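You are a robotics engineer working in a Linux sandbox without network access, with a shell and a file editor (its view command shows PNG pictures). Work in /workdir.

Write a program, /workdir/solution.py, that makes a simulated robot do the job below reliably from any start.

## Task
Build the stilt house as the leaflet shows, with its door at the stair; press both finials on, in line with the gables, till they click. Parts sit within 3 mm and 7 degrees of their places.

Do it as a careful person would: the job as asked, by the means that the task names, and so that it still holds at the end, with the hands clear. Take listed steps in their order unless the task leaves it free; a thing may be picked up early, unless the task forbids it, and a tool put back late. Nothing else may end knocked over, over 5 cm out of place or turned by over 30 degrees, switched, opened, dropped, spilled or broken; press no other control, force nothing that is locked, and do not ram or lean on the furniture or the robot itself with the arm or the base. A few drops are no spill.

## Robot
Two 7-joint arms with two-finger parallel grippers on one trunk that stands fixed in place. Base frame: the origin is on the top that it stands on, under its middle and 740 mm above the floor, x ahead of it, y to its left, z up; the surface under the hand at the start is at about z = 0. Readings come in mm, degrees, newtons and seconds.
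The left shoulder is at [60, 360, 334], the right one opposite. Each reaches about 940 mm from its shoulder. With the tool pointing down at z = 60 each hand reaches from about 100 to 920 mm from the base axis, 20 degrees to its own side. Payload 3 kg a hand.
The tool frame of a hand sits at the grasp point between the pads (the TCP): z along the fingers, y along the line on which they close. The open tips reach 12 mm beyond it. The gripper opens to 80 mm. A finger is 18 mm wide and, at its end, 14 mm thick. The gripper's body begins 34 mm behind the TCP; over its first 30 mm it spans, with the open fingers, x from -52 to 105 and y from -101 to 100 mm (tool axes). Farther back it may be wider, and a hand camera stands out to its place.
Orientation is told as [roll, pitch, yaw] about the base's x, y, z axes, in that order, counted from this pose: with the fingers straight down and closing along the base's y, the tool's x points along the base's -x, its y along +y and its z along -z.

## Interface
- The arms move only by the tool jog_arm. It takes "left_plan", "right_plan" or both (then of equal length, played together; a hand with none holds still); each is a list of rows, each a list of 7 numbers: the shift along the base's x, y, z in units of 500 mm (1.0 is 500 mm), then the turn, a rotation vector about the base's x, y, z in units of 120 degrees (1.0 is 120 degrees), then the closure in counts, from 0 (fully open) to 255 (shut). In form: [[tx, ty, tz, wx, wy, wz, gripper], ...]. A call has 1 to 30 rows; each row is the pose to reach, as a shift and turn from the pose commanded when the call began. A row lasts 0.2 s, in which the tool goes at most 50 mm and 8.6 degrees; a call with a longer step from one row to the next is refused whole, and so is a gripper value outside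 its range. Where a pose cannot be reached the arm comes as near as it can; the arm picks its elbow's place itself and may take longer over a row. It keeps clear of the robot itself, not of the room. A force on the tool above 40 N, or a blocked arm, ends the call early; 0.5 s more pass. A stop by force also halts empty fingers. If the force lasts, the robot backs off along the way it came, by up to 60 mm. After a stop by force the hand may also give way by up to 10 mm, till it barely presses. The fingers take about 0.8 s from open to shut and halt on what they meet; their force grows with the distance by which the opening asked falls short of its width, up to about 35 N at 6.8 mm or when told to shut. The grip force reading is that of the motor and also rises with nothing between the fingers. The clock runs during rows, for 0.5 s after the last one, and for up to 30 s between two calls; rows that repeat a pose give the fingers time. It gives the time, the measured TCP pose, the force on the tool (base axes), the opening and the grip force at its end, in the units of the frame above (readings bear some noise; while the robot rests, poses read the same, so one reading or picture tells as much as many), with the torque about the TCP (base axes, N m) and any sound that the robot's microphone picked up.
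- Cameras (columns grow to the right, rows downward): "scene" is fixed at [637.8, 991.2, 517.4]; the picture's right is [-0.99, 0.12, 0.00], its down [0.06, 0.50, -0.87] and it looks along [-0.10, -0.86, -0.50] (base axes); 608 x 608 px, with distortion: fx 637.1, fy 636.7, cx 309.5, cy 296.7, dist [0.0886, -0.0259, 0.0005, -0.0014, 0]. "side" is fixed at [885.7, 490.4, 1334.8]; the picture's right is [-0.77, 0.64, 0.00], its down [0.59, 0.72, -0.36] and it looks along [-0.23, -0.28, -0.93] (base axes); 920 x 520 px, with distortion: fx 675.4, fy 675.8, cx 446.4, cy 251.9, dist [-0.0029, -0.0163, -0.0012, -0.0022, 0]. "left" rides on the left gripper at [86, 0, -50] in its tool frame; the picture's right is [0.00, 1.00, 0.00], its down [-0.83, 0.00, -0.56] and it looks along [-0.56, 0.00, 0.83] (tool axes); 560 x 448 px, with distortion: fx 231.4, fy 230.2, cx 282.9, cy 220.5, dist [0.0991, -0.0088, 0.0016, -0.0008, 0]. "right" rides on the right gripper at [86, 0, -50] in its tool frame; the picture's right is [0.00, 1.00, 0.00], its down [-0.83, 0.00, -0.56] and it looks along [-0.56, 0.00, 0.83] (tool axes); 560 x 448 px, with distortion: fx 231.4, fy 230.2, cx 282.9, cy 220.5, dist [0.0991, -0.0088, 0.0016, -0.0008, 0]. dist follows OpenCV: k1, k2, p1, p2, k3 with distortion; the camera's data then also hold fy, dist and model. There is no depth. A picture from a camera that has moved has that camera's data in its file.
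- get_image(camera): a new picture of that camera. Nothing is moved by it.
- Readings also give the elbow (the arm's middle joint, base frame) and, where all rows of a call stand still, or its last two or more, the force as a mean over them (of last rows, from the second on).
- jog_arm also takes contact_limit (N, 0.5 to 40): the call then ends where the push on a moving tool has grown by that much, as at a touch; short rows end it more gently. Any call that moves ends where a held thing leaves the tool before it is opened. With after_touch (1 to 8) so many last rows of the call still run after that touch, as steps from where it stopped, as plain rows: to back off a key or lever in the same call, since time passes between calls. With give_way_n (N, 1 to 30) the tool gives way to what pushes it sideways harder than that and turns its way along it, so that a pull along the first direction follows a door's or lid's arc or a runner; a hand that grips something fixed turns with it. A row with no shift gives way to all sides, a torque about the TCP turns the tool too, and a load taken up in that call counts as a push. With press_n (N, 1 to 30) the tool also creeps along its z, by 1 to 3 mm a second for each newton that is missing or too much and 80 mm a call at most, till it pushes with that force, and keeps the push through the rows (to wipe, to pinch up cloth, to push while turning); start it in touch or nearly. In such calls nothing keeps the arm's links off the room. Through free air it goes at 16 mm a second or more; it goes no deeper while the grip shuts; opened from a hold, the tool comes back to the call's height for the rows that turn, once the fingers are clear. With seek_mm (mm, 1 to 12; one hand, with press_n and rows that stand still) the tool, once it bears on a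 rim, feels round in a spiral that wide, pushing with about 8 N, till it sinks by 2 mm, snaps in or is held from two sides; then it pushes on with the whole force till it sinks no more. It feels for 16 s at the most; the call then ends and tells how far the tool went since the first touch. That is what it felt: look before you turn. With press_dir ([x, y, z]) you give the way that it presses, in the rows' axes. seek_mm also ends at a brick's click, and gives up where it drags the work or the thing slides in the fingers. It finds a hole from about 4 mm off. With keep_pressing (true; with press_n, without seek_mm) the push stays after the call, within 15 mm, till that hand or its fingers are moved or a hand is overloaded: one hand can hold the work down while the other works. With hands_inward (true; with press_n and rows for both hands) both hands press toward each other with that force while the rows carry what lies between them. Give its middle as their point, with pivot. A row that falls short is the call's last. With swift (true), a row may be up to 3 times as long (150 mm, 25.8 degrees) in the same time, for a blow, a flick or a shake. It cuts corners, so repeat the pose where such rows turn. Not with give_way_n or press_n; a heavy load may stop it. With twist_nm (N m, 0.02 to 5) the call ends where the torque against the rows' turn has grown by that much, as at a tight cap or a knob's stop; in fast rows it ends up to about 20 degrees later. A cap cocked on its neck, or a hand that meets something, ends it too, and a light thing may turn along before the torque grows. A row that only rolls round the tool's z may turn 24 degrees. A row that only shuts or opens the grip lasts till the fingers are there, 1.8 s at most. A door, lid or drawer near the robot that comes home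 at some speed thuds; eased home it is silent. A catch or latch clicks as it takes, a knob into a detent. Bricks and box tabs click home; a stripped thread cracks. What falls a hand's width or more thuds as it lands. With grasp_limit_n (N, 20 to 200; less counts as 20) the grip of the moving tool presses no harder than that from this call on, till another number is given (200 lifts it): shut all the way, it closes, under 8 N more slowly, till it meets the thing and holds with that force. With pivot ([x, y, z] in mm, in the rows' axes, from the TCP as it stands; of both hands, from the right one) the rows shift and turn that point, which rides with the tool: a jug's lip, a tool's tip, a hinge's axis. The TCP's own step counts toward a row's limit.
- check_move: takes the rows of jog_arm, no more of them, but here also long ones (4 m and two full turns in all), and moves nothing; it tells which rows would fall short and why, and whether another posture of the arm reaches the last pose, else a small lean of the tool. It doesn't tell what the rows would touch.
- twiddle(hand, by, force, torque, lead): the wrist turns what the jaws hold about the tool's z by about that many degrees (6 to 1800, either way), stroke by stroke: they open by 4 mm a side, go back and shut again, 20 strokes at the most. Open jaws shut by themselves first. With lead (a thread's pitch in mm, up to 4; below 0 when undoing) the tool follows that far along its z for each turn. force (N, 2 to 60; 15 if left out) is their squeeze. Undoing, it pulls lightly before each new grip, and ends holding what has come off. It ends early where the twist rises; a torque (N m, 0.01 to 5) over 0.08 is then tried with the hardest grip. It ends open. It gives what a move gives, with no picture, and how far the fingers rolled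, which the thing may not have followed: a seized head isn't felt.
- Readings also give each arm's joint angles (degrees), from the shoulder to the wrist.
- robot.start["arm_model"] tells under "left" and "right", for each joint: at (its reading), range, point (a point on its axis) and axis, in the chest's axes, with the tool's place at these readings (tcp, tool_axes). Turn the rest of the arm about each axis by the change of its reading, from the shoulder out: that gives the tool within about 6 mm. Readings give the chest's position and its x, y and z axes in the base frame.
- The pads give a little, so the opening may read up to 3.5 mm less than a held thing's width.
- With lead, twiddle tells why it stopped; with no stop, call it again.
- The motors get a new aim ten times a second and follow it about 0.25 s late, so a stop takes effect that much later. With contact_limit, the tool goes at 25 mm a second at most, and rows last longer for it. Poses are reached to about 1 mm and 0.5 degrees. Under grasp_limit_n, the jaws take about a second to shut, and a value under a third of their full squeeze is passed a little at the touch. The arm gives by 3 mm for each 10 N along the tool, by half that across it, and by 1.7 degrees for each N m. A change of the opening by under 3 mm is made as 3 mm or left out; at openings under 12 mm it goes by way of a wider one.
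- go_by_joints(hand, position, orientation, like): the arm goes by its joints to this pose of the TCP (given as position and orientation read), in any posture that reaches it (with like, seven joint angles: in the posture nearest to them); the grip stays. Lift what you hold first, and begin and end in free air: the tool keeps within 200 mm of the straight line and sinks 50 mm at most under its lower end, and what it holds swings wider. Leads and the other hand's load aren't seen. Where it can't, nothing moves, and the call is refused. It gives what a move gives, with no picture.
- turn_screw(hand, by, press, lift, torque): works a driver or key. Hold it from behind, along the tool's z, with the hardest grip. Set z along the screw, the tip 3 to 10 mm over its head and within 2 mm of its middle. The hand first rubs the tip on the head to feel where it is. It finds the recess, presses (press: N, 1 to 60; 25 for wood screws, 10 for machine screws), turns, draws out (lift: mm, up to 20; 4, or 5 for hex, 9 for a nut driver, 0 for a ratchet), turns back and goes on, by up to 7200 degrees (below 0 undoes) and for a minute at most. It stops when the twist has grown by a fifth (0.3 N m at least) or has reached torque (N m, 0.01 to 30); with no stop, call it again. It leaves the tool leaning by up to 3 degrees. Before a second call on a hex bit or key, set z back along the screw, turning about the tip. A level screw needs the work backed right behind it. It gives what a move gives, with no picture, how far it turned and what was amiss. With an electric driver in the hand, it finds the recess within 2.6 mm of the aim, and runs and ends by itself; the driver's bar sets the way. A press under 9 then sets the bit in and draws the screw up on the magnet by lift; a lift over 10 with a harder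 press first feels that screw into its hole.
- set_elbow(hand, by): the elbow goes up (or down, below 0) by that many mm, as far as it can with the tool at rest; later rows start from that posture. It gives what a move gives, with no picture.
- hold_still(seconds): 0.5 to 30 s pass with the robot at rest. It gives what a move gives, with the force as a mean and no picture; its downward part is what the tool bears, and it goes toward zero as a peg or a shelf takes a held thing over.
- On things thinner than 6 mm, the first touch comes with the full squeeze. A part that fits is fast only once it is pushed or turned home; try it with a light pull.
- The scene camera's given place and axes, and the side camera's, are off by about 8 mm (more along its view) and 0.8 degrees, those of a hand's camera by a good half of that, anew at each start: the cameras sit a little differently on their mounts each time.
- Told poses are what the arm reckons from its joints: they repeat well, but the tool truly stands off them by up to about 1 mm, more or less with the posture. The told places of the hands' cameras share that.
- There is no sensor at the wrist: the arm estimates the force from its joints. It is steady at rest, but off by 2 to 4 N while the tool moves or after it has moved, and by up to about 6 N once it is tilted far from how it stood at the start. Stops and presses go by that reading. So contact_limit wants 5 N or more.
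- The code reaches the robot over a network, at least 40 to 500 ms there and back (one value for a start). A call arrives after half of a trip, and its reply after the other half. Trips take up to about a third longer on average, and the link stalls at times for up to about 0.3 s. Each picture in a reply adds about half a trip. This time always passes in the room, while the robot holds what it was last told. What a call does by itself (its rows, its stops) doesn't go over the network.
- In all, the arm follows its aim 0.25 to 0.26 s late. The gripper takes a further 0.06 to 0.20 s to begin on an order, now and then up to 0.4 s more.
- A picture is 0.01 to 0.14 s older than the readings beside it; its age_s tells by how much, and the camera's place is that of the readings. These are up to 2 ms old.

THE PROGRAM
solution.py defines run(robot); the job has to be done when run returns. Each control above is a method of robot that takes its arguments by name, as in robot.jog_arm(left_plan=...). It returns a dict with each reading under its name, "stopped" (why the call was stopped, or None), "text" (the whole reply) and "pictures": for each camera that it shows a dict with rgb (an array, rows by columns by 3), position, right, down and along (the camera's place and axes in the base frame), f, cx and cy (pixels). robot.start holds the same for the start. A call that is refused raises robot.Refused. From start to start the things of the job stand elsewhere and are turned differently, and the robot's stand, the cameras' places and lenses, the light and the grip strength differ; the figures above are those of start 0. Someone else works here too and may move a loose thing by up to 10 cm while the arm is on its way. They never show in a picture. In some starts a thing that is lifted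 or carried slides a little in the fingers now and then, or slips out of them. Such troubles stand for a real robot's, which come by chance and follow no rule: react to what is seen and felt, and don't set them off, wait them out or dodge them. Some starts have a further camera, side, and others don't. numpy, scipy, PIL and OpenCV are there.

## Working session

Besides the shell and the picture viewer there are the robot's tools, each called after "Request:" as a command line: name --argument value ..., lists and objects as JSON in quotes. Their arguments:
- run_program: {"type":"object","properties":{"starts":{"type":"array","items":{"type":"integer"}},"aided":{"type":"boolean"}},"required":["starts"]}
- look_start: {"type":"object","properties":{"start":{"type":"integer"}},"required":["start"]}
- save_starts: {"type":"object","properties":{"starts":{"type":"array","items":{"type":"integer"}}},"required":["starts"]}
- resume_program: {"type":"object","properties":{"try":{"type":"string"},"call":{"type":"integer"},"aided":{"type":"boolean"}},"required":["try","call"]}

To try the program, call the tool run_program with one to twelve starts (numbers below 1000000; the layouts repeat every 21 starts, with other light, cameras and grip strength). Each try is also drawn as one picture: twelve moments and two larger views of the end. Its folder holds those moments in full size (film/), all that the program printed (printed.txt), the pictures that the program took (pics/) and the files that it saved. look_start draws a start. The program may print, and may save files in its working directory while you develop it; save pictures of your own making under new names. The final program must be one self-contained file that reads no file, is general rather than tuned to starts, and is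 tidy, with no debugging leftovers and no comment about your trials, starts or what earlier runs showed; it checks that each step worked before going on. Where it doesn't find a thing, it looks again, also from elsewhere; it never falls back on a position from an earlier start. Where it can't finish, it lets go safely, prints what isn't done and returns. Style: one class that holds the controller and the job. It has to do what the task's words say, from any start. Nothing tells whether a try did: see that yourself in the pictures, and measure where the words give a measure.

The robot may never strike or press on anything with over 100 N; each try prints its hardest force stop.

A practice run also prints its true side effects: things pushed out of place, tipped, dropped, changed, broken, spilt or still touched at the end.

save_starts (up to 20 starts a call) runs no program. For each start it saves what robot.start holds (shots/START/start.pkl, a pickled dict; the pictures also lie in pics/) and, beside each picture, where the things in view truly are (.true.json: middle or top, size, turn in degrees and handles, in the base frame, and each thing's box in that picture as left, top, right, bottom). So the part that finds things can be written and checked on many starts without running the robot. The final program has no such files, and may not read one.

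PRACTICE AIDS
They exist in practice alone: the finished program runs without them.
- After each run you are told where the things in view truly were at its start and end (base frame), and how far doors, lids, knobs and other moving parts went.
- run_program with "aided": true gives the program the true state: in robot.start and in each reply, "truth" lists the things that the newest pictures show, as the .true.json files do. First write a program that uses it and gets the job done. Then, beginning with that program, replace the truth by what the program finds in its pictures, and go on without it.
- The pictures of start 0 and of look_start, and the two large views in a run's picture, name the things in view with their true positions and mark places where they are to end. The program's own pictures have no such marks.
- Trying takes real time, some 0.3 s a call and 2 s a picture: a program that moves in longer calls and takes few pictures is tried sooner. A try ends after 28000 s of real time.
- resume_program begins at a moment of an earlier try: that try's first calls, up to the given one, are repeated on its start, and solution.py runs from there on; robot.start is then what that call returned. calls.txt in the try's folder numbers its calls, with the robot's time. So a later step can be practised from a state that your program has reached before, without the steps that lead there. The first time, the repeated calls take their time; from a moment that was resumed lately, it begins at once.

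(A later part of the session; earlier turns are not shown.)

View /workdir/runs/032_start126/film.png

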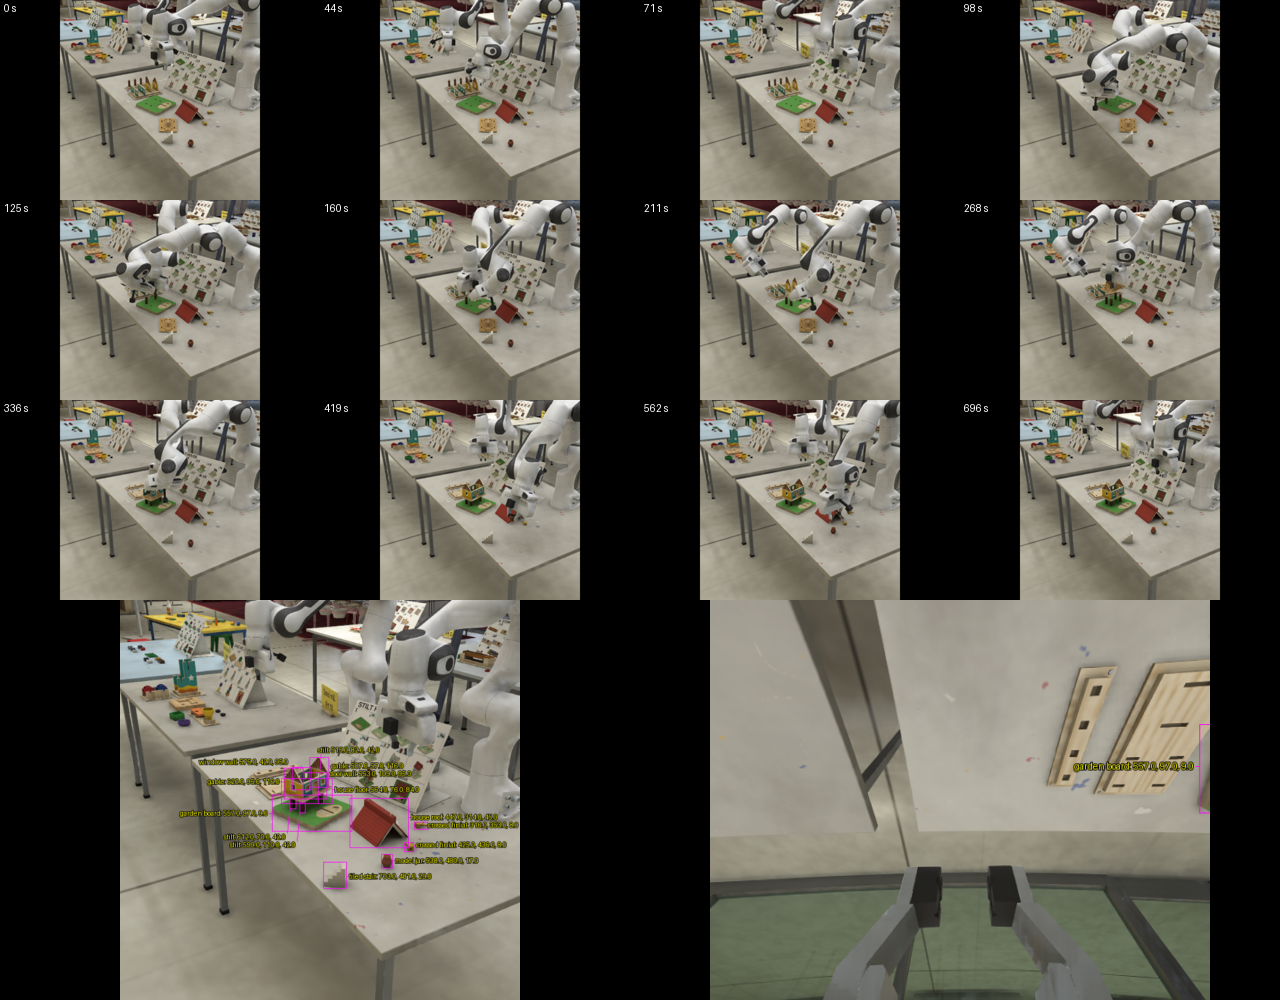

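```bash
cd /workdir; cat src/p8_plan.py
```

```text
    # ------------------------------------------------------------------ choosing grips

    def bite(self, shape, tool, width):
        """How far a part reaches onto the pads from their rims, on the worse of its sides."""
        x, y, z = self.carry(inv(tool), shape.cloud.T).T
        depths = np.minimum(9 - abs(x), 12 - z)
        return min(depths[side * y > width / 2 - 1].max(initial=0) for side in (-1, 1))

    def grasps(self, shape):
        """The ways to hold a part: the tool's pose on it, the width and a cost for each.

        A small part may also be taken with the corners of the pads, by a hand that lies far over.
        """
        if shape.grasps is None:
            shape.grasps = []
            part = Record(kind="part", shape=shape, pose=np.eye(4))
            first, _, usual, _ = shape.pinches[0]
            for point, axis, width, backs, *surcharge in shape.pinches:
                pinch = self.pose(point)
                across = np.cross(axis, (1, 0, 0)) if axis[2] else (0, 0, -1)
                pinch[:3, :3] = np.transpose([np.cross(axis, across), axis, across])
                holds = [(angle, (0, 0, -back)) for angle in range(0, 360, 10) for back in backs]
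                if shape.radius < 24:
                    holds += [(angle + 90 * k, (6.5, 0, -9.5)) for angle in (40, 45, 50) for k in range(4)]
                for (angle, offset), flip in itertools.product(holds, (0, 180)):
                    tool = pinch @ self.pose(turn=(0, angle, 0)) @ self.spun(flip) @ self.pose(offset)
                    bite = self.bite(shape, tool, width)
                    if bite > 2.4 and all(self.box_gap(self.hand_boxes(width + slack), tool, [part], 3) > gap
                                          for slack, gap in ((6, 1.8), (1, 0.3))):
                        cost = (3 * offset[0] - offset[2] + 0.3 * norm(np.subtract(point, first))
                                + 2 * abs(width - usual) + 15 * max(0, 4.5 - bite) + sum(surcharge))
                        shape.grasps.append(Record(tool=tool, width=width, cost=cost))
        return shape.grasps

    def over(self, tool, height):
        """A tool on its way up from a grip; if it closes aslant or lies low, it first backs out."""
        low = tool[2, 3] < 22.5 and tool[2, 2] > -0.8
        back = min(height, 70 if low else 30 if abs(tool[2, 1]) > 0.1 else 0)
        return self.raised(tool @ self.pose((0, 0, -back)), height - back)

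    def room_at(self, thing, pose, grasp, slacks, held):
        """A cost for how tight and how blind it is to come down on a part at a pose, and the best opening.

        A part that is held already is taken as it sits, even if it touches the hand.
        """
        tool, things, least = pose @ grasp.tool, self.standing(thing), 0.5 if held else 2
        part, best = self.changed(thing, pose=pose), (np.inf, None)
        for slack in slacks:
            opening, gap = min(grasp.width + 2 * slack, self.FULL_OPENING), np.inf
            for height in (0, 12, 30, 60):
                passing, own = self.over(tool, height), [] if held and not height else [part]
                gap = min(gap, self.hand_gap(passing, opening, things, most=10))
                if gap < least or self.box_gap(self.hand_boxes(opening), passing, own, most=2) < 0.9 * least:
                    break
            else:
                best = min(best, (max(0, 9 - gap) ** 2 + 1.5 * (slacks[-1] - slack), opening))
            if gap < least:
                break
        cost, opening = best
        if opening:
            camera = self.carry(self.raised(tool, 12), self.CAMERA_PLACE)
            points = self.carry(self.raised(pose, 12), thing.shape.skin[:40, :3])
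            cost += 300 * max(0, np.mean(self.free_share(camera, points, things) < 1) - 0.15)
        return cost, opening

    def has_headroom(self, thing, pose):
        """Whether a part at a pose is free to go straight up; holes and slots may hold it."""
        points = self.carry(pose, thing.shape.cloud.T[::4])
        middle = self.carry(pose, thing.shape.middle)
        points[:, :2] += 2.5 * self.unit(middle[:2] - points[:, :2])
        return all(self.free_share(middle + (0, 0, 1e4), points + (0, 0, 3 if self.is_loose(other) else 15),
                                   [other]).min() > 1 for other in self.standing(thing))

    def is_loose(self, thing):
        return not thing.seat and thing.kind not in ("board", *self.FIXTURES)

    def has_porch(self, stance, things):
        """Whether an arm can leave a stance by some porch, and come back to it."""
        gap = functools.partial(self.gap_to_things, things=things)
        ways = (self.leg(stance, corners, gap) for corners in self.porches(stance))
        return any(way and self.keeps_to(way[-1], way[::-1]) for way in ways)

    def access(self, arm, thing, pose, grasp, opening):
        """An arm's stances at a part with this pose and clear above it, or None if it has none."""
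        tool, things = pose @ grasp.tool, self.standing(thing)
        stance = self.stance(arm, tool, opening=opening, load=thing, grasp=inv(grasp.tool))
        if not stance:
            return None
        for rise in range(30, 200, 10):
            top = self.over(tool, rise)
            if min(self.hand_gap(top, opening, things + [self.changed(thing, pose=pose)]),
                   self.load_gap(thing.shape, top @ stance.grasp, things)) >= self.TRAVEL_GAP:
                break
        way, least = self.follow(stance, self.line(tool, top)), self.TRAVEL_GAP - 2 * bool(arm.load)
        if (way and min(self.link_gap(each, things) for each in [stance] + way) >= least
                and self.has_porch(way[-1], things)):
            return Record(low=stance, top=way[-1], rise=rise)
        return None

    def awkwardness(self, arm, tools, most_lean):
        """Costs for poses that grow with lean and turn, across the robot's middle, and with each vain try."""
        leans = self.lean(tools, (0, 0, -1))
        costs = (leans ** 1.5 / 8 + 0.02 * abs(self.twist(self.TOOL_DOWN, tools))
                 + 0.15 * np.maximum(0, -tools[..., 1, 3] * np.sign(arm.points[0, 1])))
        for vain in arm.vain:
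            near = norm(tools[..., :2, 3] - vain[:2, 3], axis=-1) < 60
            costs += 30 * near * (norm((tools - vain)[..., :3, :3], axis=(-2, -1)) < 0.5)
        return np.where((leans < most_lean) & (self.least(self.hand_boxes(10), tools, 2) > -1), costs, np.inf)

    def holder(self, thing):
        return next((arm for arm in self.arms.values() if arm.load is thing), None)

    @staticmethod
    def once(known, key, method, *arguments):
        """What a method gives; it is worked out only the first time, and kept in known."""
        if key not in known:
            known[key] = method(*arguments)
        return known[key]

    def options(self, thing, goals, arms, grasps, known, picking=False, dearest=np.inf):
        """Arms, grips and goals that leave room to set a part down, and if picking, to pick it up.

        They come by rising cost. Room is checked, and adds to the cost, only as they come up.
        """
        tools, queue = np.array([grasp.tool for grasp in grasps]), []
        for side, arm in enumerate(arms):
            costs = self.awkwardness(arm, np.array(goals)[:, None] @ tools, 95)
            costs += [grasp.cost for grasp in grasps]
            costs += self.awkwardness(arm, thing.pose @ tools, 65) if picking else 0
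            queue += [(costs[index, k], side, index, k, None) for index, k in np.argwhere(costs < dearest)]
        heapq.heapify(queue)
        while queue and queue[0][0] < dearest:
            cost, side, index, k, ends = heapq.heappop(queue)
            arm, grasp = arms[side], grasps[k]
            if ends:
                yield Record(arm=arm, grasp=grasp, index=index, cost=cost, ends=ends)
                continue
            ends = []
            for pose, slacks in [(thing.pose, (2.5, 4, 7, 10))] * picking + [(goals[index], (3, 5, 8))]:
                if cost < dearest:
                    key = slacks, grasp.width, (pose @ grasp.tool + 0.013).round(1).tobytes()
                    tightness, opening = self.once(known, key, self.room_at, thing, pose, grasp, slacks,
                                                   bool(arm.load))
                    cost += tightness
                    ends.append((key, pose, opening))
            if cost < dearest:
                heapq.heappush(queue, (cost, side, index, k, ends))

    def in_reach(self, thing, option, known):
        """Whether the arm gets to both ends of an option; its stances there are then added to it."""
        found = []
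        for key, pose, opening in option.ends:
            found.append(self.once(known, (key, option.arm.name), self.access, option.arm, thing,
                                   pose, option.grasp, opening))
            if not found[-1]:
                return False
        option.pick, option.place = found[0], found[-1]
        return True

    def present_grasp(self, arm):
        return Record(tool=inv(arm.grasp), width=arm.width, cost=0)

    def plan_move(self, thing, goals, grasps=None, dearest=np.inf, known=None):
        """The cheapest way for one hand to bring a part to one of the goals, or None."""
        holder, known = self.holder(thing), {} if known is None else known
        if holder:
            options = self.options(thing, goals, [holder], [self.present_grasp(holder)], known)
        elif self.has_headroom(thing, thing.pose) and self.has_headroom(thing, goals[0]):
            options = self.options(thing, goals, list(self.arms.values()),
                                   grasps or self.grasps(thing.shape), known, True, dearest)
        else:
            return None
        return next((option for option in options if self.in_reach(thing, option, known)), None)

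    # ------------------------------------------------------------------ laying a part aside

    def from_edge(self, spots):
        """How far spots lie within the part of the table that the things first stood on."""
        return np.minimum(spots - self.table[0], self.table[1] - spots).min(axis=-1)

    def free_spots(self, thing):
        """A few spots on the table with room about them for a part, the handiest first."""
        spots = np.mgrid[330:720:30, -300:600:30].reshape(2, -1).T.astype(float)
        spots = spots[self.from_edge(spots) > norm(thing.shape.half[:2]) + 20]
        others = np.vstack([self.carry(each.pose, each.shape.cloud.T[::5])[:, :2]
                            for each in self.standing(thing)])
        room = cdist(spots, others).min(axis=1) - norm(thing.shape.half[:2])
        from_house = norm(spots - self.board.pose[:2, 3], axis=1) - thing.shape.radius
        costs = (0.2 * abs(spots[:, 0] - 540) + 0.05 * abs(spots[:, 1] - 350)
                 - np.minimum(room, 80) - 0.7 * np.minimum(from_house, 290))
        best = []
        for spot in spots[room > 10][np.argsort(costs[room > 10])]:
            if len(best) < 3 and all(norm(spot - other) > 70 for other in best):
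                best.append(spot)
        return best

    def lying_poses(self, thing, spot, rest):
        """A part on the table at a spot, with the same side up as in a rest and turned every way."""
        parts = [self.changed(thing, pose=self.spun(yaw) @ rest) for yaw in range(0, 360, 30)]
        return [self.moved(part.pose, (*(spot - self.middle(part)[:2]), -self.lowest(part))) for part in parts]

    @contextlib.contextmanager
    def supposing(self, things, pose):
        """Takes parts to lie at another pose for a while."""
        poses, loads = [thing.pose for thing in things], [arm.load for arm in self.arms.values()]
        for thing in things:
            thing.pose = pose
            if holder := self.holder(thing):
                holder.load = None
        yield
        for thing, start in zip(things, poses):
            thing.pose = start
        for arm, load in zip(self.arms.values(), loads):
            arm.load = load

    def plan_aside(self, thing, rest, suits=lambda: True, height=0):
        """A move that lays a part in a rest at a free spot where it suits; or None."""
        known = {}
        for spot in self.free_spots(thing):
            poses = [self.raised(pose, height) for pose in self.lying_poses(thing, spot, rest)]
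            while poses and (plan := self.plan_move(thing, poses, known=known)):
                plan.pose = poses.pop(plan.index)
                with self.supposing([thing], plan.pose):
                    if suits():
                        return plan
        return None

    # ------------------------------------------------------------------ drawing a fallen part out

    def hookings(self, thing):
        """Arms and tool poses with room to set a corner of shut fingers into a window; the handiest first."""
        things, found = self.standing(thing), []
        turns = np.array([self.spun(yaw) @ self.pose(turn=(roll, lean, 0)) @ self.TOOL_DOWN
                          for yaw in range(0, 360, 15) for lean in (-56, -38, -20, 20, 38, 56)
                          for roll in (-28, -13, 13, 28)])
        corners = np.einsum("nij,nj->ni", turns[:, :3, :3], -np.sign(turns[:, 2, :3]) * (9, 14, 12))
        for x in thing.shape.hooks:
            tools = turns.copy()
            tools[:, :3, 3] = self.carry(thing.pose, np.array([x, 0, 28])) + (0, 0, 2.5) - corners
            found += [(cost + 0.5 * abs(x), arm, tool) for arm in self.arms.values()
                      for cost, tool in zip(self.awkwardness(arm, tools, 65), tools) if cost < np.inf]
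        return [(arm, tool) for _, arm, tool in sorted(found, key=lambda each: each[0])
                if abs(tool[:3, 2] @ thing.pose[:3, 1]) > 0.45
                and all(self.hand_gap(self.over(tool, height), 0, things, 6) > 3 for height in (0, 12, 30, 60))]

    def overlap(self, thing, pose, others):
        """How many points of a part at a pose lie within other things; a touch at its sides is none."""
        points = self.carry(pose, thing.shape.cloud.T[::2])
        points[:, :2] += 2.5 * self.unit(self.carry(pose, thing.shape.middle)[:2] - points[:, :2])
        return sum(self.covered(each.shape.planes, self.carry(inv(each.pose), points)).sum() for each in others)

    def ledges(self, things):
        return [each for each in things if each.kind in ("board", *self.RACKS)]

    def levels(self, points, things):
        """The heights of the tops of things, or else of the table, over the places of some points."""
        shares = self.free_share(points.mean(axis=0) + (0, 0, 1e4), points * (1, 1, 0), things)
        return np.maximum(0, 1e4 * (1 - shares))

    def laid_flat(self, thing):
        """The pose of a part on the table right below it, on the side that it has most nearly down."""
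        axes = np.vstack([thing.pose[:3, :3].T, -thing.pose[:3, :3].T])
        turn = Rotation.align_vectors((0, 0, 1), axes[axes[:, 2].argmax()])[0].as_rotvec(degrees=True)
        return self.lying_poses(thing, self.middle(thing)[:2], self.pose(turn=turn) @ thing.pose)[0]

    def free_slides(self, thing, below):
        """Shifts by which a part is free to slide: on and off what is below it, but not onto another ledge."""
        things = self.without(self.standing(thing), below)
        checks = [(self.raised(thing.pose, 4), things), (self.raised(self.laid_flat(thing), 4), self.ledges(things))]
        allowed = [self.overlap(thing, *check) for check in checks]
        margin = min(30, self.from_edge(self.middle(thing)[:2]) - 1)
        for heading in range(0, 360, 15):
            for length in range(5, 211, 5):
                shift = length * self.spun(heading)[:3, 0]
                overlaps = [self.overlap(thing, self.moved(pose, shift), others) for pose, others in checks]
                if np.greater(overlaps, allowed).any() or self.from_edge((self.middle(thing) + shift)[:2]) < margin:
                    break
                if length % 30 == 0:
                    yield shift

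    def slides(self, thing):
        """Shifts that bring a part to where it can be gripped, or else more into the open; the best first."""
        things, flat, found = self.standing(thing), self.laid_flat(thing), []
        below = [each for each in self.ledges(things) if self.overlap(thing, self.raised(thing.pose, -3), [each]) > 3]
        tall = np.vstack([self.carry(each.pose, each.shape.cloud.T[::5]) for each in things])
        tall = tall[tall[:, 2] > 40, :2]
        for shift in self.free_slides(thing, below):
            part = self.changed(thing, pose=self.moved(flat, shift))
            level = self.levels(self.carry(part.pose, part.shape.cloud.T[::4]), below).max()
            tipping = level - self.levels(self.middle(part)[None], below)[0]
            part.pose = self.raised(part.pose, level)
            with self.supposing([thing], part.pose):
                plan = self.plan_move(thing, [part.pose])
            room, new_room = cdist([self.middle(each)[:2] for each in (thing, part)], tall).min(axis=1)
            if plan or new_room > room + 8:
                cost = plan.cost + 3 * level + 6 * tipping if plan else 1000 - 2 * new_room
                found.append((cost + 0.4 * norm(shift), self.middle(part) - self.middle(thing)))
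        return [shift for _, shift in sorted(found, key=lambda each: each[0])]

    def plan_drag(self, thing):
        """A way to draw a fallen wall or gable by a window to a better place; or None."""
        hookings, things, known = self.hookings(thing), self.standing(thing), {}
        for shift in self.slides(thing) if hookings else []:
            for k, (arm, tool) in enumerate(hookings):
                poses = self.line(tool, self.moved(tool, shift * (1, 1, 0)), 10) + [self.moved(tool, shift)]
                if all(self.hand_gap(pose, 0, things, 6) > 3 for pose in poses[::-1]):
                    grasp = Record(tool=inv(thing.pose) @ tool, width=0)
                    start = self.once(known, k, self.access, arm, thing, thing.pose, grasp, 0)
                    end = start and self.access(arm, thing, self.moved(thing.pose, shift), grasp, 0)
                    if end and self.keeps_to(start.low, [end.low]):
                        return Record(arm=arm, grasp=grasp, pick=start, place=end, cost=0)
        return None

    # ------------------------------------------------------------------ from hand to hand

    def hands_fit(self, first, second, least=5):
        """Whether two hands can hold a part in these grips, and each come and go along its fingers."""
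        boxes = [self.hand_boxes(min(grasp.width + self.PASSING_SLACK, self.FULL_OPENING))
                 for grasp in (first, second)]
        edges = [(each[:, :1] + self.CUBE_EDGES * (each[:, 1:] - each[:, :1])).reshape(-1, 3) for each in boxes]
        for backs in ((0, 0), (25, 0), (0, 25), (60, 0), (0, 60)):
            tools = [grasp.tool @ self.pose((0, 0, -back)) for grasp, back in zip((first, second), backs)]
            for k in (0, 1):
                points = self.carry(inv(tools[k]) @ tools[1 - k], edges[1 - k])
                if self.box_distances(np.float32(boxes[k]), np.float32(points.T)).min() < least:
                    return False
        return True

    def meeting_poses(self, thing, options):
        """Poses of a part in the air, with each of two hands on its own side of it; the handiest first."""
        sides = [np.sign(option.arm.points[0, 1]) for option in options]
        across = sum(side * option.grasp.tool[:3, 2] for side, option in zip(sides, options))
        level = self.pose(turn=Rotation.align_vectors((0, -1, 0), across)[0].as_rotvec(degrees=True))
        poses = [self.pose(place, (0, 0, yaw)) @ self.pose(turn=(0, roll, 0)) @ level @ self.pose(-thing.shape.middle)
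                 for place in ((560, -100, 250), (560, 100, 280), (600, 0, 330))
                 for yaw in (0, -25, 25) for roll in range(0, 360, 30)]
        costs = sum(self.awkwardness(option.arm, np.array(poses) @ option.grasp.tool, 110) for option in options)
        costs += self.random.uniform(0, 30, len(poses))
        return [poses[k] for k in np.argsort(costs)[:40] if costs[k] < np.inf]

    def meeting(self, thing, options, pose):
        """For each of two arms its stance with the part at a pose, and backed away from it; or None."""
        things, stances = self.standing(thing), []
        for option in options:
            tool = pose @ option.grasp.tool
            near = self.stance(option.arm, tool, load=thing, grasp=inv(option.grasp.tool),
                               opening=min(option.grasp.width + self.PASSING_SLACK, self.FULL_OPENING))
            away = self.line(tool, tool @ self.pose((0, 0, -80 - thing.shape.radius)))
            way = near and self.follow(self.changed(near, load=None), away)
            if not way or min(self.gap_to_things(each, things) for each in [near] + way) < 20:
                return None
            stances.append(Record(near=near, away=way[-1]))
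        for one, other in (stances, stances[::-1]):
            if (self.gap_between(one.near, other.away) < self.TRAVEL_GAP
                    or not self.has_porch(one.near, things) or not self.has_porch(one.away, things)):
                return None
        return stances

    def distinct(self, options, count):
        """The first so many options with another arm or another grip each."""
        best = {}
        for option in itertools.takewhile(lambda _: len(best) < count, options):
            best.setdefault((option.arm.name, id(option.grasp)), option)
        return list(best.values())

    def plan_pass(self, thing, goals):
        """A way to bring a part to one of the goals by passing it from hand to hand, or None."""
        holder, grasps, known = self.holder(thing), self.grasps(thing.shape), {}
        arms = list(self.arms.values())
        if holder:
            firsts = [Record(arm=holder, grasp=self.present_grasp(holder), cost=0)]
        else:
            free = self.has_headroom(thing, thing.pose)
            firsts = self.distinct(self.options(thing, [thing.pose], arms, grasps, known), 200 * free)
        seconds = self.distinct(self.options(thing, goals, self.without(arms, [holder]), grasps, known),
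                                400 * bool(firsts))
        pairs = [(first, second) for first in firsts for second in seconds if first.arm is not second.arm]
        pairs.sort(key=lambda pair: pair[0].cost + pair[1].cost
                   + 80 * pair[0].grasp.tool[:3, 2] @ pair[1].grasp.tool[:3, 2])
        usable = ((first, second) for first, second in pairs[:6000]
                  if self.hands_fit(first.grasp, second.grasp) and self.in_reach(thing, second, known)
                  and (holder or self.in_reach(thing, first, known)))
        for pair in itertools.islice(usable, 25):
            for pose in self.meeting_poses(thing, pair):
                if stances := self.meeting(thing, pair, pose):
                    return Record(first=pair[0], second=pair[1], giving=stances[0], taking=stances[1])
        return None

    # ------------------------------------------------------------------ the watching hand

    def watch_worth(self, watcher, worker, thing):
        """How much a watching camera adds to what the working hand's own camera sees of a part."""
        view = self.imagined_view(watcher, worker)
        weights = self.visible_edges(view, thing, [thing] + self.standing())[3]
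        rays = self.unit(np.array([self.camera(view)[:3, 3], self.carry(worker.tool, self.CAMERA_PLACE)])
                         - self.middle(thing))
        return weights.sum() * norm(np.cross(*rays)) / norm(self.camera(view)[:3, 3] - self.middle(thing))

    def post_watcher(self, thing, access, height, *others):
        """Takes the other hand to where it sees a part that is held that high over a low stance.

        It keeps clear of the working arm's stances in that access and in the others.
        """
        worker = self.changed(access.low, tool=self.raised(access.low.tool, height))
        thing = self.changed(thing, pose=worker.tool @ worker.grasp)
        stances = [stance for each in (access, *others) for stance in (each.low, each.top)]
        watcher, posts = self.other(worker), []
        side = np.sign(watcher.points[0, 1])
        tools = [self.view_pose(self.middle(thing), distance, -side * heading, dip)
                 for heading in range(-10, 191, 20) for distance in (250, 300, 370, 450)
                 for dip in (12, 28, 42)]
        for stance in [watcher] + [self.stance(watcher, tool) for tool in tools]:
            if (stance and abs(stance.joints[4]) < 110 and min(self.gap_between(stance, each) for each in stances) > 30
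                    and self.hand_gap(stance.tool, stance.opening, self.standing()) > 20
                    and self.link_gap(stance, self.standing()) > 20):
                tried = any(norm((stance.tool - vain)[:, 3]) < 130 for vain in watcher.vain[-2:])
                favour = 0.2 if tried else 1.5 if stance is watcher else 1
                posts.append((favour * self.watch_worth(stance, worker, thing), stance))
        for _, stance in sorted(posts, key=lambda post: -post[0])[:8]:
            if self.try_travel(watcher, stance):
                return
        self.park(watcher)
```

```bash
cd /workdir; cat dev/fake.py dev/fake2.py dev/rp.py; cat dev/sn.py | head -40; cat dev/top.py
```

```text
"""kinematic stand-in: plans the whole job on a saved layout without pictures"""
import sys; sys.path.insert(0,'/workdir/dev'); sys.path.insert(0,'/tmp')
from off import *
from scipy.spatial import ConvexHull
from scipy.spatial.transform import Rotation
import json,traceback
def layout(s):
    th={}
    for f in sum([glob.glob(f'/workdir/shots/{k}/pics/*.true.json') for k in (s+21,s)],[]):
        for t in json.load(open(f))['things']:
            key=[k for k in th if k[0]==t['name'] and norm(np.subtract(k[1],t['centre']))<10]
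            th[key[0] if key else (t['name'],tuple(t['centre']))]=t
    b=B(NS(Refused=KeyError,start=pickle.load(open(f'/workdir/shots/{s}/start.pkl','rb')))); b.things=[true_thing(b,t) for t in th.values()]
    for h,a in b.arms.items(): b.make_view(a,b.robot.start['pictures'][h])
    P=np.vstack([b.carry(t.pose,t.shape.corners)[:,:2] for t in b.things]); b.table=P.min(0),P.max(0)
    for r in b.RACKS: b.add_rack(r)
    if not any(t.kind=='leaflet' for t in b.things): b.things.append(b.make_thing('leaflet',b.pose(*({10:((230,62,0),(0,0,4))}.get(s) or ((225,50,0),(0,0,0))))))
    b.board=b.of_kind('board')[0]
    return b
def faked(b,log):
    b.rowcount=0
    def jog(arm,poses,**k):
        b.rowcount+=len(poses)+3
        st=b.follow(arm,poses)
        if st is None: log.append(f'!reach {arm.name}'); return False
        if poses: arm.tool,arm.joints=poses[-1],st[-1].joints
        arm.opening=80*(1-arm.closure/255) if arm.closure<255 else arm.width if arm.load else b.width
        if arm.load: arm.load.pose=arm.tool@arm.grasp
        g=b.gap_between(arm,b.other(arm))
        if g<5 and not b.passing: log.append(f'!arms {g:.0f}')
        if k.get('press_n',0)>3: b.clicked=True
        return True
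    b.jog=jog
    def cp(arm,j): arm.joints=j; b.rowcount+=13; b.resets+=1; return True
    b.change_posture=cp; b.resets=0
    park=b.park; b.parks=0
    def pk(arm): b.parks+=1; park(arm)
    b.park=pk
    def look(arm): arm.view=b.changed(b.imagined_view(arm,b.other(arm)),tool=arm.tool); return arm.view
    b.look=look; b.fit=lambda *a,**k:None; b.merit=lambda *a,**k:0.9; b.search_about=lambda *a,**k:0.9; b.take_stock=lambda:None
    grip=b.grip; close=b.close_on
    def co(arm,t,g,poses): b.width=g.width; return close(arm,t,g,poses)
    b.close_on=co; ho=b.hand_over
    def h(plan): log.append(f'PASS {plan.first.arm.name[0]} w{plan.first.grasp.width}>{plan.second.grasp.width} leans {b.lean(plan.giving.near.tool,(0,0,-1)):.0f}/{b.lean(plan.taking.near.tool,(0,0,-1)):.0f}'); b.passing=True; ho(plan); b.passing=False
    b.hand_over=h; b.passing=False
    def seek(t): log.append('SEEK'); t.pose=t.last; return []
    b.seek=seek; miss=b.miss
    def m(t): t.last=t.pose; miss(t)
    b.miss=m; b.check_things=lambda *a:None
    def g(t,p):
        grip(t,p); a,c=p.pick.low,p.place.low
        log.append(f"{t.kind[:4]} {p.arm.name[0]} {b.lean(a.tool,(0,0,-1)):.0f}/{b.lean(c.tool,(0,0,-1)):.0f} c{p.cost:.0f}"+''.join(f' g{x:.0f}' for x in [min(b.hand_gap(e.tool,e.opening,b.standing(t)) for e in(a,c))] if x<8))
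    b.grip=g
    lower=b.lower
    def l(arm,goal,entry):
        if len(b.free_spots(arm.load))>=0: log[-1]+=' v%d/%d'%tuple(b.visible_edges(a.view,arm.load,b.things)[3].sum() for a in(arm,b.other(arm)))
        return lower(arm,goal,entry)
    b.lower=l
    pd=b.put_down
    def p(plan): pd(plan); log[-1]+=f' ASIDE'
    b.put_down=p
if __name__=='__main__':
    for s in map(int,sys.argv[1:]):
        b=layout(s); log=[]; faked(b,log); t0=time.time()
        try: b.build(); b.clear_hands()
        except Exception as e: log.append('FAIL '+(str(e) if isinstance(e,RuntimeError) else traceback.format_exc()))
        print(s,f'{time.time()-t0:.0f}s {b.rowcount*.2:.0f}s r{b.resets} p{b.parks}','; '.join(l for l in log if not (l[:6] in('stil r','gabl r','floo l','roof l','wind r','door r') and ' g' not in l and '/0 ' not in l[-6:]+' ' and 'ASIDE' not in l)),flush=True)
"""fake2.py seeds|cp..: kinematic recovery from a fallen state"""
from fake import *
import rp, io, contextlib
from scipy.optimize import minimize
np.set_printoptions(precision=0,suppress=True)
ORDER={'stilt':(0,1,2,3),'window wall':(5,),'door wall':(6,),'gable':(7,8),'floor':(4,),'jar':(9,),'stair':(10,),'roof':(11,),'finial':(12,13)}
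def fallen(seed,kinds):
    rng=np.random.default_rng(seed); b=layout(seed%21); b.seats=b.make_seats(); b.make_seats=lambda:b.seats
    kind=kinds[rng.integers(len(kinds))]; n=rng.choice(ORDER[kind])
    for seat in b.seats[:n]:
        t=b.candidates(seat)[0]; t.pose=b.home(seat); t.seat=seat; seat.clicked=True
    th=b.candidates(b.seats[n])[0]; a,z=b.middle(th),b.home(b.seats[n])[:3,3]; others=b.standing(th); pts=th.shape.cloud.T[::6]; pts=np.vstack([pts,th.shape.corners])-th.shape.middle
    xs=np.mgrid[250:760:2,-400:760:2].reshape(2,-1).T.astype(float); near=norm(xs-(a+z)[:2]/2,axis=1)<norm(a-z)/2+250; H=np.zeros(len(xs))
    H[near]=np.maximum(0,1e4*(1-b.free_share(np.array([*(a+z)[:2]/2,1e4]),b.on_plane(xs[near],0),others))); H=H.reshape(255,-1)
    while True:
        spot=(a+(z-a)*rng.uniform(0,1))[:2]+rng.normal(size=2)*55
        if b.from_edge(spot)<20 or spot[0]<330: continue
        R0=(b.spun(rng.uniform(0,360))@b.fallen_rests(th.shape,1)[0])[:3,:3] if kind not in('window wall','door wall','gable','stilt') else (b.spun(rng.uniform(0,360))@b.pose(turn=(90,0,0)))[:3,:3]
        def f(v):
            P=pts@(Rotation.from_rotvec([v[0],v[1],0]).as_matrix()@R0).T; ij=np.clip(((P[:,:2]+spot-(250,-400))/2).round().astype(int),0,np.array(H.shape)-1)
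            return (H[ij[:,0],ij[:,1]]-P[:,2]).max()
        r=minimize(f,[0,0],method='Nelder-Mead',options=dict(initial_simplex=[[0,0],[.15,0],[0,.15]]))
        T=np.eye(4); T[:3,:3]=Rotation.from_rotvec([*r.x,0]).as_matrix()@R0; T[:3,3]=(*spot,r.fun)-T[:3,:3]@th.shape.middle
        if r.fun<(32 if th.shape.half.min()<7 else 75) and (norm(r.x)<0.6 or th.shape.half.min()>7): break
    th.pose,th.astray=T,True
    for arm in b.arms.values():
        st=b.stance(arm,b.pose((480,440*np.sign(arm.points[0,1]),320))@b.TOOL_DOWN); arm.tool,arm.joints=st.tool,st.joints
    return b
def recover(b,name):
    log=[]; faked(b,log); t0=time.time(); b.width=0
    stray=[t for t in b.things if t.astray and not t.seat]; head=' '.join(f'{t.kind[:6]} {b.middle(t)}' for t in stray)
    def drag(t,plan):
        b.approach(plan); shift=(plan.place.low.tool-plan.pick.low.tool)[:3,3]; log.append(f'DRAG {shift}')
        goal=b.moved(b.laid_flat(t),shift*(1,1,0)); t.pose=b.raised(goal,b.levels(b.carry(goal,t.shape.cloud.T[::4]),[x for x in b.things if x.kind in('board',*b.RACKS)]).max())
        plan.arm.tool,plan.arm.joints=plan.place.top.tool,plan.place.top.joints; b.lose(t,'drawn')
    b.drag=drag; cn=b.clear_neighbour
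    b.clear_neighbour=lambda *a:cn(*a) and (log.append('NEIGH') or True)
    try:
        with contextlib.redirect_stdout(io.StringIO()):
            while any(not t.seat for t in stray) and b.open_seats(): b.work_on(b.open_seats()[0])
        r='ok'
    except Exception as e: r='FAIL '+(str(e) if isinstance(e,RuntimeError) else traceback.format_exc())
    print(name,head,r,f'{time.time()-t0:.0f}s','; '.join(l.split(' v')[0] for l in log if l!='SEEK' and 'PASS' not in l)[:150],flush=True)
if __name__=='__main__':
    kinds=__import__('os').environ.get('KINDS','stilt,window wall,door wall,gable,gable').split(',')
    for a in sys.argv[1:]:
        if a.isdigit(): b=fallen(int(a),kinds)
        else: b=rp.from_cp(f'/workdir/runs/{a}.pkl'); b.things+=b.missing; b.missing=[]
        recover(b,a)
"""offline access to recorded tries"""
from off import *
def records(run):
    run=glob.glob(f'/workdir/runs/{run}*')[0] if not run.startswith('/') else run
    f=open(run+'/replay.pkl','rb'); R=[]; SN=[]
    while True:
        try: r=pickle.load(f)
        except Exception: break
        (SN if r[0]=='snap' else R).append(r)
    return run,R,SN
def decode(rep):
    rep=dict(rep); rep['pictures']={k:dict(p,rgb=cv2.imdecode(p['rgb'],1)) for k,p in rep['pictures'].items()}; return rep
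def from_state(st,start):
    b=B(NS(start=start))
    b.things=[NS(**dict(t,shape=b.shapes[t['kind']])) for t in st['things']]; b.board=([t for t in b.things if t.kind=='board']+[None])[0]
    for h,a in b.arms.items():
        vars(a).update(st['arms'][h])
        if isinstance(a.load,int): a.load=b.things[a.load]
    return b
def views_between(b,R,lo,hi):
    V={}
    for n in range(lo,hi+1):
        name,kw,rep=R[n]
        if name=='get_image': V[n]=b.make_view(b.arms[kw['camera']],decode(rep)['pictures'][kw['camera']])
        elif 'left_position' in rep: b.note_readings(rep)
    return V
def snap(R,sn):
    """sn: a snap record -> builder, views, subject things"""
    _,tag,st=sn; b=from_state(st,st.get('start') or START(R)); V=[]
    for d in st['views']:
        pic=decode(R[d['call']][2])['pictures'][d['arm']]
        V.append(NS(**dict(d,arm=b.arms[d['arm']],maps=None,focus=np.array([pic['f'],pic['fy']]),centre=np.array([pic['cx'],pic['cy']]),image=cv2.GaussianBlur(pic['rgb'].astype(np.float32),(0,0),0.5))))
    return b,V,[b.things[i] if isinstance(i,int) else NS(**dict(i,shape=b.shapes[i['kind']])) for i in st['subjects']]
def START(R):
    return R[0][2] if 'arm_model' in R[0][2] else pickle.load(open('/workdir/shots/0/start.pkl','rb'))
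def table_of(s, st):
    if isinstance(st.get('table'), tuple): return st['table']
    E = st['table']; P = np.mgrid[0:900:5, -700:900:5].reshape(2, -1).T; P = P[(P @ E[:, :2].T + E[:, 2]).max(1) < 0]
    P = np.vstack([P] + [s.carry(t.pose, t.shape.corners)[:, :2] for t in s.things if not t.astray]); return P.min(0), np.minimum(P.max(0), (750, 900))
def from_cp(path):
    st=pickle.load(open(path,'rb')); start=dict(st['start']); b=from_state(st,start); b.robot.Refused=KeyError
    b.table=table_of(b,st); b.missing=[NS(**dict(t,shape=b.shapes[t['kind']])) for t in st.get('missing',[])]
    pics=pickle.load(open('/workdir/shots/0/start.pkl','rb'))['pictures']
    for h,a in b.arms.items():
        keep=dict(vars(a)); a.sightings=[]; a.told=a.tool=b.pose(START0[h+'_position'])@b.TOOL_DOWN; v=b.make_view(a,pics[h]); vars(a).update(keep); a.view=v
        if not hasattr(a,'vain'): a.vain=[]
    b.seats=b.make_seats()
    for t in b.things:
        if isinstance(t.seat,int): t.seat=b.seats[t.seat]
    b.make_seats=lambda:b.seats
    return b
START0=pickle.load(open('/workdir/shots/0/start.pkl','rb'))
"""sn.py run:call[:tag] ..: draws the last snapshot at these calls"""
from rp import *
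def show(specs,out='/workdir/v/a.png',size=300,pad=20,cols=4):
    ims=[]; L=[]; cache={}
    for spec in specs:
        name,call,*tag=spec.split(':')
        if name not in cache: cache[name]=records(name)
        run,R,SN=cache[name]
        c=[s for s in SN if s[2]['call']==int(call) and not s[1].startswith('pre') and (not tag or s[1]==tag[0])]
        b,V,T=snap(R,c[-1]); b.things=b.without(b.things,T)+T
        for v in V[:3]:
            for d in (0,1): ims.append(draw(b,v,T,crop=T,size=size,pad=pad,dots=d)); L.append(f'{spec[-10:]} {b.merit(T[0],[v]):.2f}' if d else '')
    mosaic(ims,out,cols=cols,labels=L)
if __name__=='__main__': show(sys.argv[1:])
"""top.py seeds|cp..: plan view of fallen states"""
from fake2 import *
def top(b,s=1.6):
    th=[t for t in b.things if t.astray and not t.seat][0]; c=b.middle(th)[:2]; im=np.full((480,480,3),255,np.uint8)
    px=lambda P:np.int32(240+(c-P[:,:2])[:,::-1]*s*0.8)
    for t in sorted(b.things,key=lambda t:b.middle(t)[2]):
        P=b.carry(t.pose,t.shape.edges[:,:3]); col=(255,0,0) if t is th else (0,0,0)
        for p,z in zip(px(P),P[:,2]): cv2.circle(im,tuple(map(int,p)),0,col if t is th else (0,int(max(0,200-2*z)),int(min(255,2*z))),-1)
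    cv2.rectangle(im,*[tuple(map(int,p)) for p in px(np.array(b.table))],(150,150,150),1)
    return im
if __name__=='__main__':
    ims=[]; kinds=__import__('os').environ.get('KINDS','stilt,window wall,door wall,gable,gable').split(',')
    for a in sys.argv[1:]:
        if a.isdigit(): b=fallen(int(a),kinds)
        else: b=rp.from_cp(f'/workdir/runs/{a}.pkl'); b.things+=b.missing; b.missing=[]
        ims.append(top(b)); th=[t for t in b.things if t.astray and not t.seat][0]
        print(a,'headroom',b.has_headroom(th,th.pose),'hookings',len(b.hookings(th)),'slides',[g.round().tolist() for g in b.slides(th)[:5]])
    mosaic(ims,'/workdir/v/a.png',cols=min(4,len(ims)),labels=sys.argv[1:])
```

```bash
cd /workdir; cat src/p7_room.py
```

```text
    # ------------------------------------------------------------------ keeping clear

    def standing(self, *left_out):
        """The things that no hand holds; a missing one is taken to be where it was last."""
        return self.without(self.things + self.missing,
                            [*left_out, *(arm.load for arm in self.arms.values())])

    @staticmethod
    def box_distances(boxes, points):
        """The distance of each column of points from the nearest of some boxes."""
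        outside = np.maximum(boxes[:, 0, :, None] - points, points - boxes[:, 1, :, None])
        return np.sqrt((np.maximum(outside, 0) ** 2).sum(axis=1).min(axis=0))

    def box_gap(self, boxes, pose, things, most=25.0):
        """How far boxes in a pose's frame are from some things."""
        inverse = inv(pose)
        for thing in things:
            seen, doubt = inverse @ thing.pose, 3 if thing.kind == "leaflet" else 0
            middle = self.carry(seen, thing.shape.middle)
            reach = abs(seen[:3, :3]) @ thing.shape.half + most + doubt
            near = ((boxes[:, 0] < middle + reach) & (boxes[:, 1] > middle - reach)).all(axis=1)
            if most > 0 and near.any():
                points = np.float32(seen[:3, :3]) @ thing.shape.cloud + np.float32(seen[:3, 3:])
                most = min(most, self.box_distances(np.float32(boxes[near]), points).min() - doubt)
        return most

    @staticmethod
    def least(boxes, pose, axis):
        """The least coordinate along one of the base's axes of boxes in a pose's frame."""
        row = pose[..., axis, :3]
        reach = row @ boxes.sum(axis=1).T - abs(row) @ (boxes[:, 1] - boxes[:, 0]).T
        return reach.min(axis=-1) / 2 + pose[..., axis, 3]

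    def hand_gap(self, tool, opening, things, most=25.0):
        """How far a hand is from things, from the shoulders' columns and from what lies behind.

        The very tips of the fingers do not count: they may come down on what a flat part lies on.
        """
        boxes, feet = self.hand_boxes(opening), self.feet
        columns = self.box_distances(boxes, self.carry(inv(tool), feet[:, :3]).T) - feet[:, 3]
        boxes[:2, 1, 2] -= 2
        if self.least(boxes[:2], tool, 2) < 2:
            return 0
        gap = min(self.least(boxes[2:], tool, 2), self.least(boxes, tool, 0), columns.min())
        return self.box_gap(boxes, tool, things, min(gap, most))

    def load_gap(self, shape, pose, things):
        """How far a carried part is from things and the table, less the way that it may slide."""
        box, slide = np.array([[shape.middle - shape.half, shape.middle + shape.half]]), min(0.4 * shape.radius, 20)
        return min(self.carry(pose, shape.corners)[:, 2].min(), self.box_gap(box, pose, things, 25 + slide)) - slide

    def link_gap(self, arm, things):
        """How far an arm's links are from the table and from things."""
        balls = self.link_balls(arm)
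        gap = (balls[:, 2] - balls[:, 3]).min()
        for thing in things:
            reach = norm(balls[:, :3] - self.middle(thing), axis=1) - thing.shape.radius
            near = balls[reach - balls[:, 3] < 25]
            if len(near):
                points = self.carry(thing.pose, thing.shape.cloud.T[::3])
                gap = min(gap, (cdist(near[:, :3], points) - near[:, 3:]).min() - 5)
        return gap

    def gap_between(self, arm, other):
        first, second = self.arm_balls(arm), self.arm_balls(other)
        return (cdist(first[:, :3], second[:, :3]) - first[:, 3:] - second[:, 3]).min()

    def gap_to_things(self, arm, things):
        """How far an arm with its hand and load is from things."""
        gaps = [self.hand_gap(arm.tool, arm.opening, things), self.link_gap(arm, things)]
        if arm.load:
            gaps.append(self.load_gap(arm.load.shape, arm.tool @ arm.grasp, things))
        return min(gaps)

    def gap(self, arm):
        """How far an arm with its hand and load is from all else."""
        return min(self.gap_to_things(arm, self.standing()), self.gap_between(arm, self.other(arm)))

    @staticmethod
    def leeway(arm, joints):
        """How far the joint nearest to a limit is from it."""
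        return abs(arm.limits - joints[:, None]).min()

    def stance(self, arm, tool, **changes):
        """An arm as it would stand with its tool at a pose, or None if it does not reach it.

        An arm that holds a part may go a little farther than one that has yet to choose its grip.
        """
        shift, turn = self.difference(arm.tool, tool)
        near, grace = arm.load and norm(shift) < 120 and norm(turn) < 20, 2 * bool(arm.load)
        joints = self.solve(arm, tool, arm.joints, 15) if near else self.posture_for(arm, tool)
        if joints is None or self.leeway(arm, joints) < (2.5 if near else 5 - grace):
            return None
        strain = max(14 - abs(arm.limits[6] - joints[6]).min(), abs(joints[2]) - 40, abs(joints[4]) - 120)
        return self.changed(arm, tool=tool, joints=joints, **changes) if near or strain < 2 * grace else None

    def following(self, arm, poses):
        """An arm as it would stand at each of these poses in turn, as far as it gets."""
        joints, least = arm.joints, min(2.3, self.leeway(arm, arm.joints))
        for pose in poses:
            joints = self.solve(arm, pose, joints)
            if joints is None or self.leeway(arm, joints) < least:
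                return
            yield self.changed(arm, tool=pose, joints=joints)

    def follow(self, arm, poses):
        """An arm's stances at all these poses, or None if it falls short."""
        stances = list(self.following(arm, poses))
        return stances if len(stances) == len(poses) else None

    def porches(self, stance):
        """Poses by way of which a tool may come or go: straight above, or upright and well out."""
        tool, shoulder = stance.tool, stance.points[0, :2]
        out = tool[:2, 3] - shoulder
        place = (*(shoulder + self.unit(out) * np.clip(norm(out), 400, 600)), tool[2, 3])
        upright = self.pose(place, (0, 0, self.twist(self.TOOL_DOWN, tool))) @ self.TOOL_DOWN
        for height in (170, 240, 310, 390):
            above, beside = (self.raised(pose, max(0, height - pose[2, 3])) for pose in (tool, upright))
            yield from ([above], [above, beside], [beside])

    def clear_run(self, start, poses, gap):
        """An arm's stances at these poses for as long as it stays clear by a measure."""
        slack = gap(start) - 1
        return list(itertools.takewhile(
            lambda each: gap(each) > min(self.TRAVEL_GAP - 3, slack + 0.2 * norm((each.tool - start.tool)[:2])),
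            self.following(start, poses)))

    def leg(self, start, corners, gap):
        """Stances a row apart on a clear way through corners, resting at each; or None."""
        stances = [start]
        for corner in corners:
            last = stances[-1]
            if not np.allclose(last.tool, corner, atol=0.01):
                poses = self.arc(last, last.tool, corner, self.twist(last.tool, corner))
                way = self.clear_run(last, poses, gap)
                if len(way) < len(poses):
                    return None
                stances += way + way[-1:]
        return stances

    def may_swing(self, stance, joints):
        """Whether an arm has room to change into another posture with its tool where it is."""
        count = int(abs(joints - stance.joints).max() / 8) + 2
        for passing in np.linspace(stance.joints, joints, count):
            tool = self.chain(stance, passing)[0]
            if (norm((tool - stance.tool)[:, 3]) > 120 or
                    self.gap(self.changed(stance, tool=tool, joints=passing)) < self.TRAVEL_GAP + 6):
                return False
        return stance.tool[2, 3] > 160 and all(norm((stance.tool - vain)[:, 3]) > 80 for vain in stance.vain[-4:])

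    def crossing(self, leaving, coming):
        """The legs that join a way out to a way in, which is given from its end; or None.

        The arm's posture drifts as it goes. So the way between is followed from both its ends,
        and where they meet the arm changes from the one posture into the other.
        """
        here, there = leaving[-1], coming[-1]
        twist = self.twist(here.tool, there.tool)
        for turn in (twist, twist - 360 * np.sign(twist)):
            poses = [here.tool] + self.arc(here, here.tool, there.tool, turn)
            ahead = self.clear_run(here, poses, self.gap)
            behind = self.clear_run(there, poses[::-1], self.gap)
            shared = range(len(poses) - len(behind), len(ahead))
            for k in sorted({shared[n * (len(shared) - 1) // 2] for n in range(3) if shared}):
                first = leaving + ahead[:k + 1]
                second = behind[:len(poses) - k][::-1] + coming[::-1]
                drift = abs(first[-1].joints - second[0].joints).max()
                if drift < min(14, self.leeway(there, coming[0].joints) - 2) and self.keeps_to(first[-1], second):
                    return [first + second[1:]]
                if drift < 150 and self.keeps_to(second[0], second) and self.may_swing(first[-1], second[0].joints):
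                    return [first, second]
        return None

    def keeps_to(self, start, stances):
        """Whether an arm that follows the tool of these stances ends in about the last one's posture."""
        way = self.follow(start, [stance.tool for stance in stances])
        return way is not None and abs(way[-1].joints - stances[-1].joints).max() < 14

    def route(self, arm, goal):
        """A clear way to a stance, as legs of stances with a change of posture between; or None."""
        ends = (arm, self.changed(arm, tool=goal.tool, joints=goal.joints))
        if self.gap(ends[1]) < 8:
            return None
        porches = [[[]] + list(self.porches(end)) for end in ends]
        way = functools.cache(lambda end, k: self.leg(ends[end], porches[end][k], self.gap))
        pairs = itertools.product(*(range(len(each)) for each in porches))
        pairs = sorted(pairs, key=lambda pair: max(pair) + 2 * abs(pair[0] - pair[1]))
        usable = ((way(0, out), way(1, back)) for out, back in pairs if way(0, out) and way(1, back))
        return next(filter(None, itertools.starmap(self.crossing, itertools.islice(usable, 25))), None)

    def try_travel(self, arm, goal):
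        """Takes an arm to a stance if there is a clear way. Tells whether it got there."""
        legs = goal and self.route(arm, goal)
        return bool(legs) and all(
            (leg is legs[0] or self.change_posture(arm, leg[0].joints))
            and self.jog(arm, self.without_rest(arm, [each.tool for each in leg])) for leg in legs)

    @staticmethod
    def without_rest(arm, poses):
        """Poses without those at their start where the tool already is."""
        return list(itertools.dropwhile(lambda pose: np.allclose(pose, arm.tool, atol=0.01), poses))

    def park(self, arm):
        """Takes an arm up and out to its own side."""
        side = np.sign(arm.points[0, 1])
        return any(self.try_travel(arm, self.stance(arm, self.pose((x, side * y, 320)) @ self.TOOL_DOWN))
                   for x, y in ((480, 440), (420, 540), (560, 380)))

    def travel(self, arm, goal):
        """Takes an arm to a stance, after sending the other arm aside if need be."""
        for aside in (None, self.other(arm), arm, self.other(arm)):
            if aside:
                self.park(aside)
            if self.try_travel(arm, goal):
                return
        arm.vain.append(goal.tool)
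        raise RuntimeError(f"the {arm.name} hand finds no way")
```

```bash
cd /workdir/dev; python sn.py 032_start126:277 032_start126:280 032_start135:306; ls ../runs/032_start126/cp* ../runs/032_start135/cp* | tr '\n' ' '
```

```text
../runs/032_start126/cp_102.pkl ../runs/032_start126/cp_122.pkl ../runs/032_start126/cp_137.pkl ../runs/032_start126/cp_149.pkl ../runs/032_start126/cp_169.pkl ../runs/032_start126/cp_193.pkl ../runs/032_start126/cp_213.pkl ../runs/032_start126/cp_233.pkl ../runs/032_start126/cp_252.pkl ../runs/032_start126/cp_264.pkl ../runs/032_start126/cp_277.pkl ../runs/032_start126/cp_290.pkl ../runs/032_start126/cp_302.pkl ../runs/032_start126/cp_315.pkl ../runs/032_start126/cp_328.pkl ../runs/032_start126/cp_344.pkl ../runs/032_start126/cp_36.pkl ../runs/032_start126/cp_58.pkl ../runs/032_start126/cp_80.pkl ../runs/032_start135/cp_103.pkl ../runs/032_start135/cp_129.pkl ../runs/032_start135/cp_149.pkl ../runs/032_start135/cp_170.pkl ../runs/032_start135/cp_190.pkl ../runs/032_start135/cp_210.pkl ../runs/032_start135/cp_236.pkl ../runs/032_start135/cp_255.pkl ../runs/032_start135/cp_268.pkl ../runs/032_start135/cp_283.pkl ../runs/032_start135/cp_293.pkl ../runs/032_start135/cp_306.pkl ../runs/032_start135/cp_34.pkl ../runs/032_start135/cp_427.pkl ../runs/032_start135/cp_441.pkl ../runs/032_start135/cp_558.pkl ../runs/032_start135/cp_571.pkl ../runs/032_start135/cp_59.pkl ../runs/032_start135/cp_695.pkl ../runs/032_start135/cp_81.pkl 
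```

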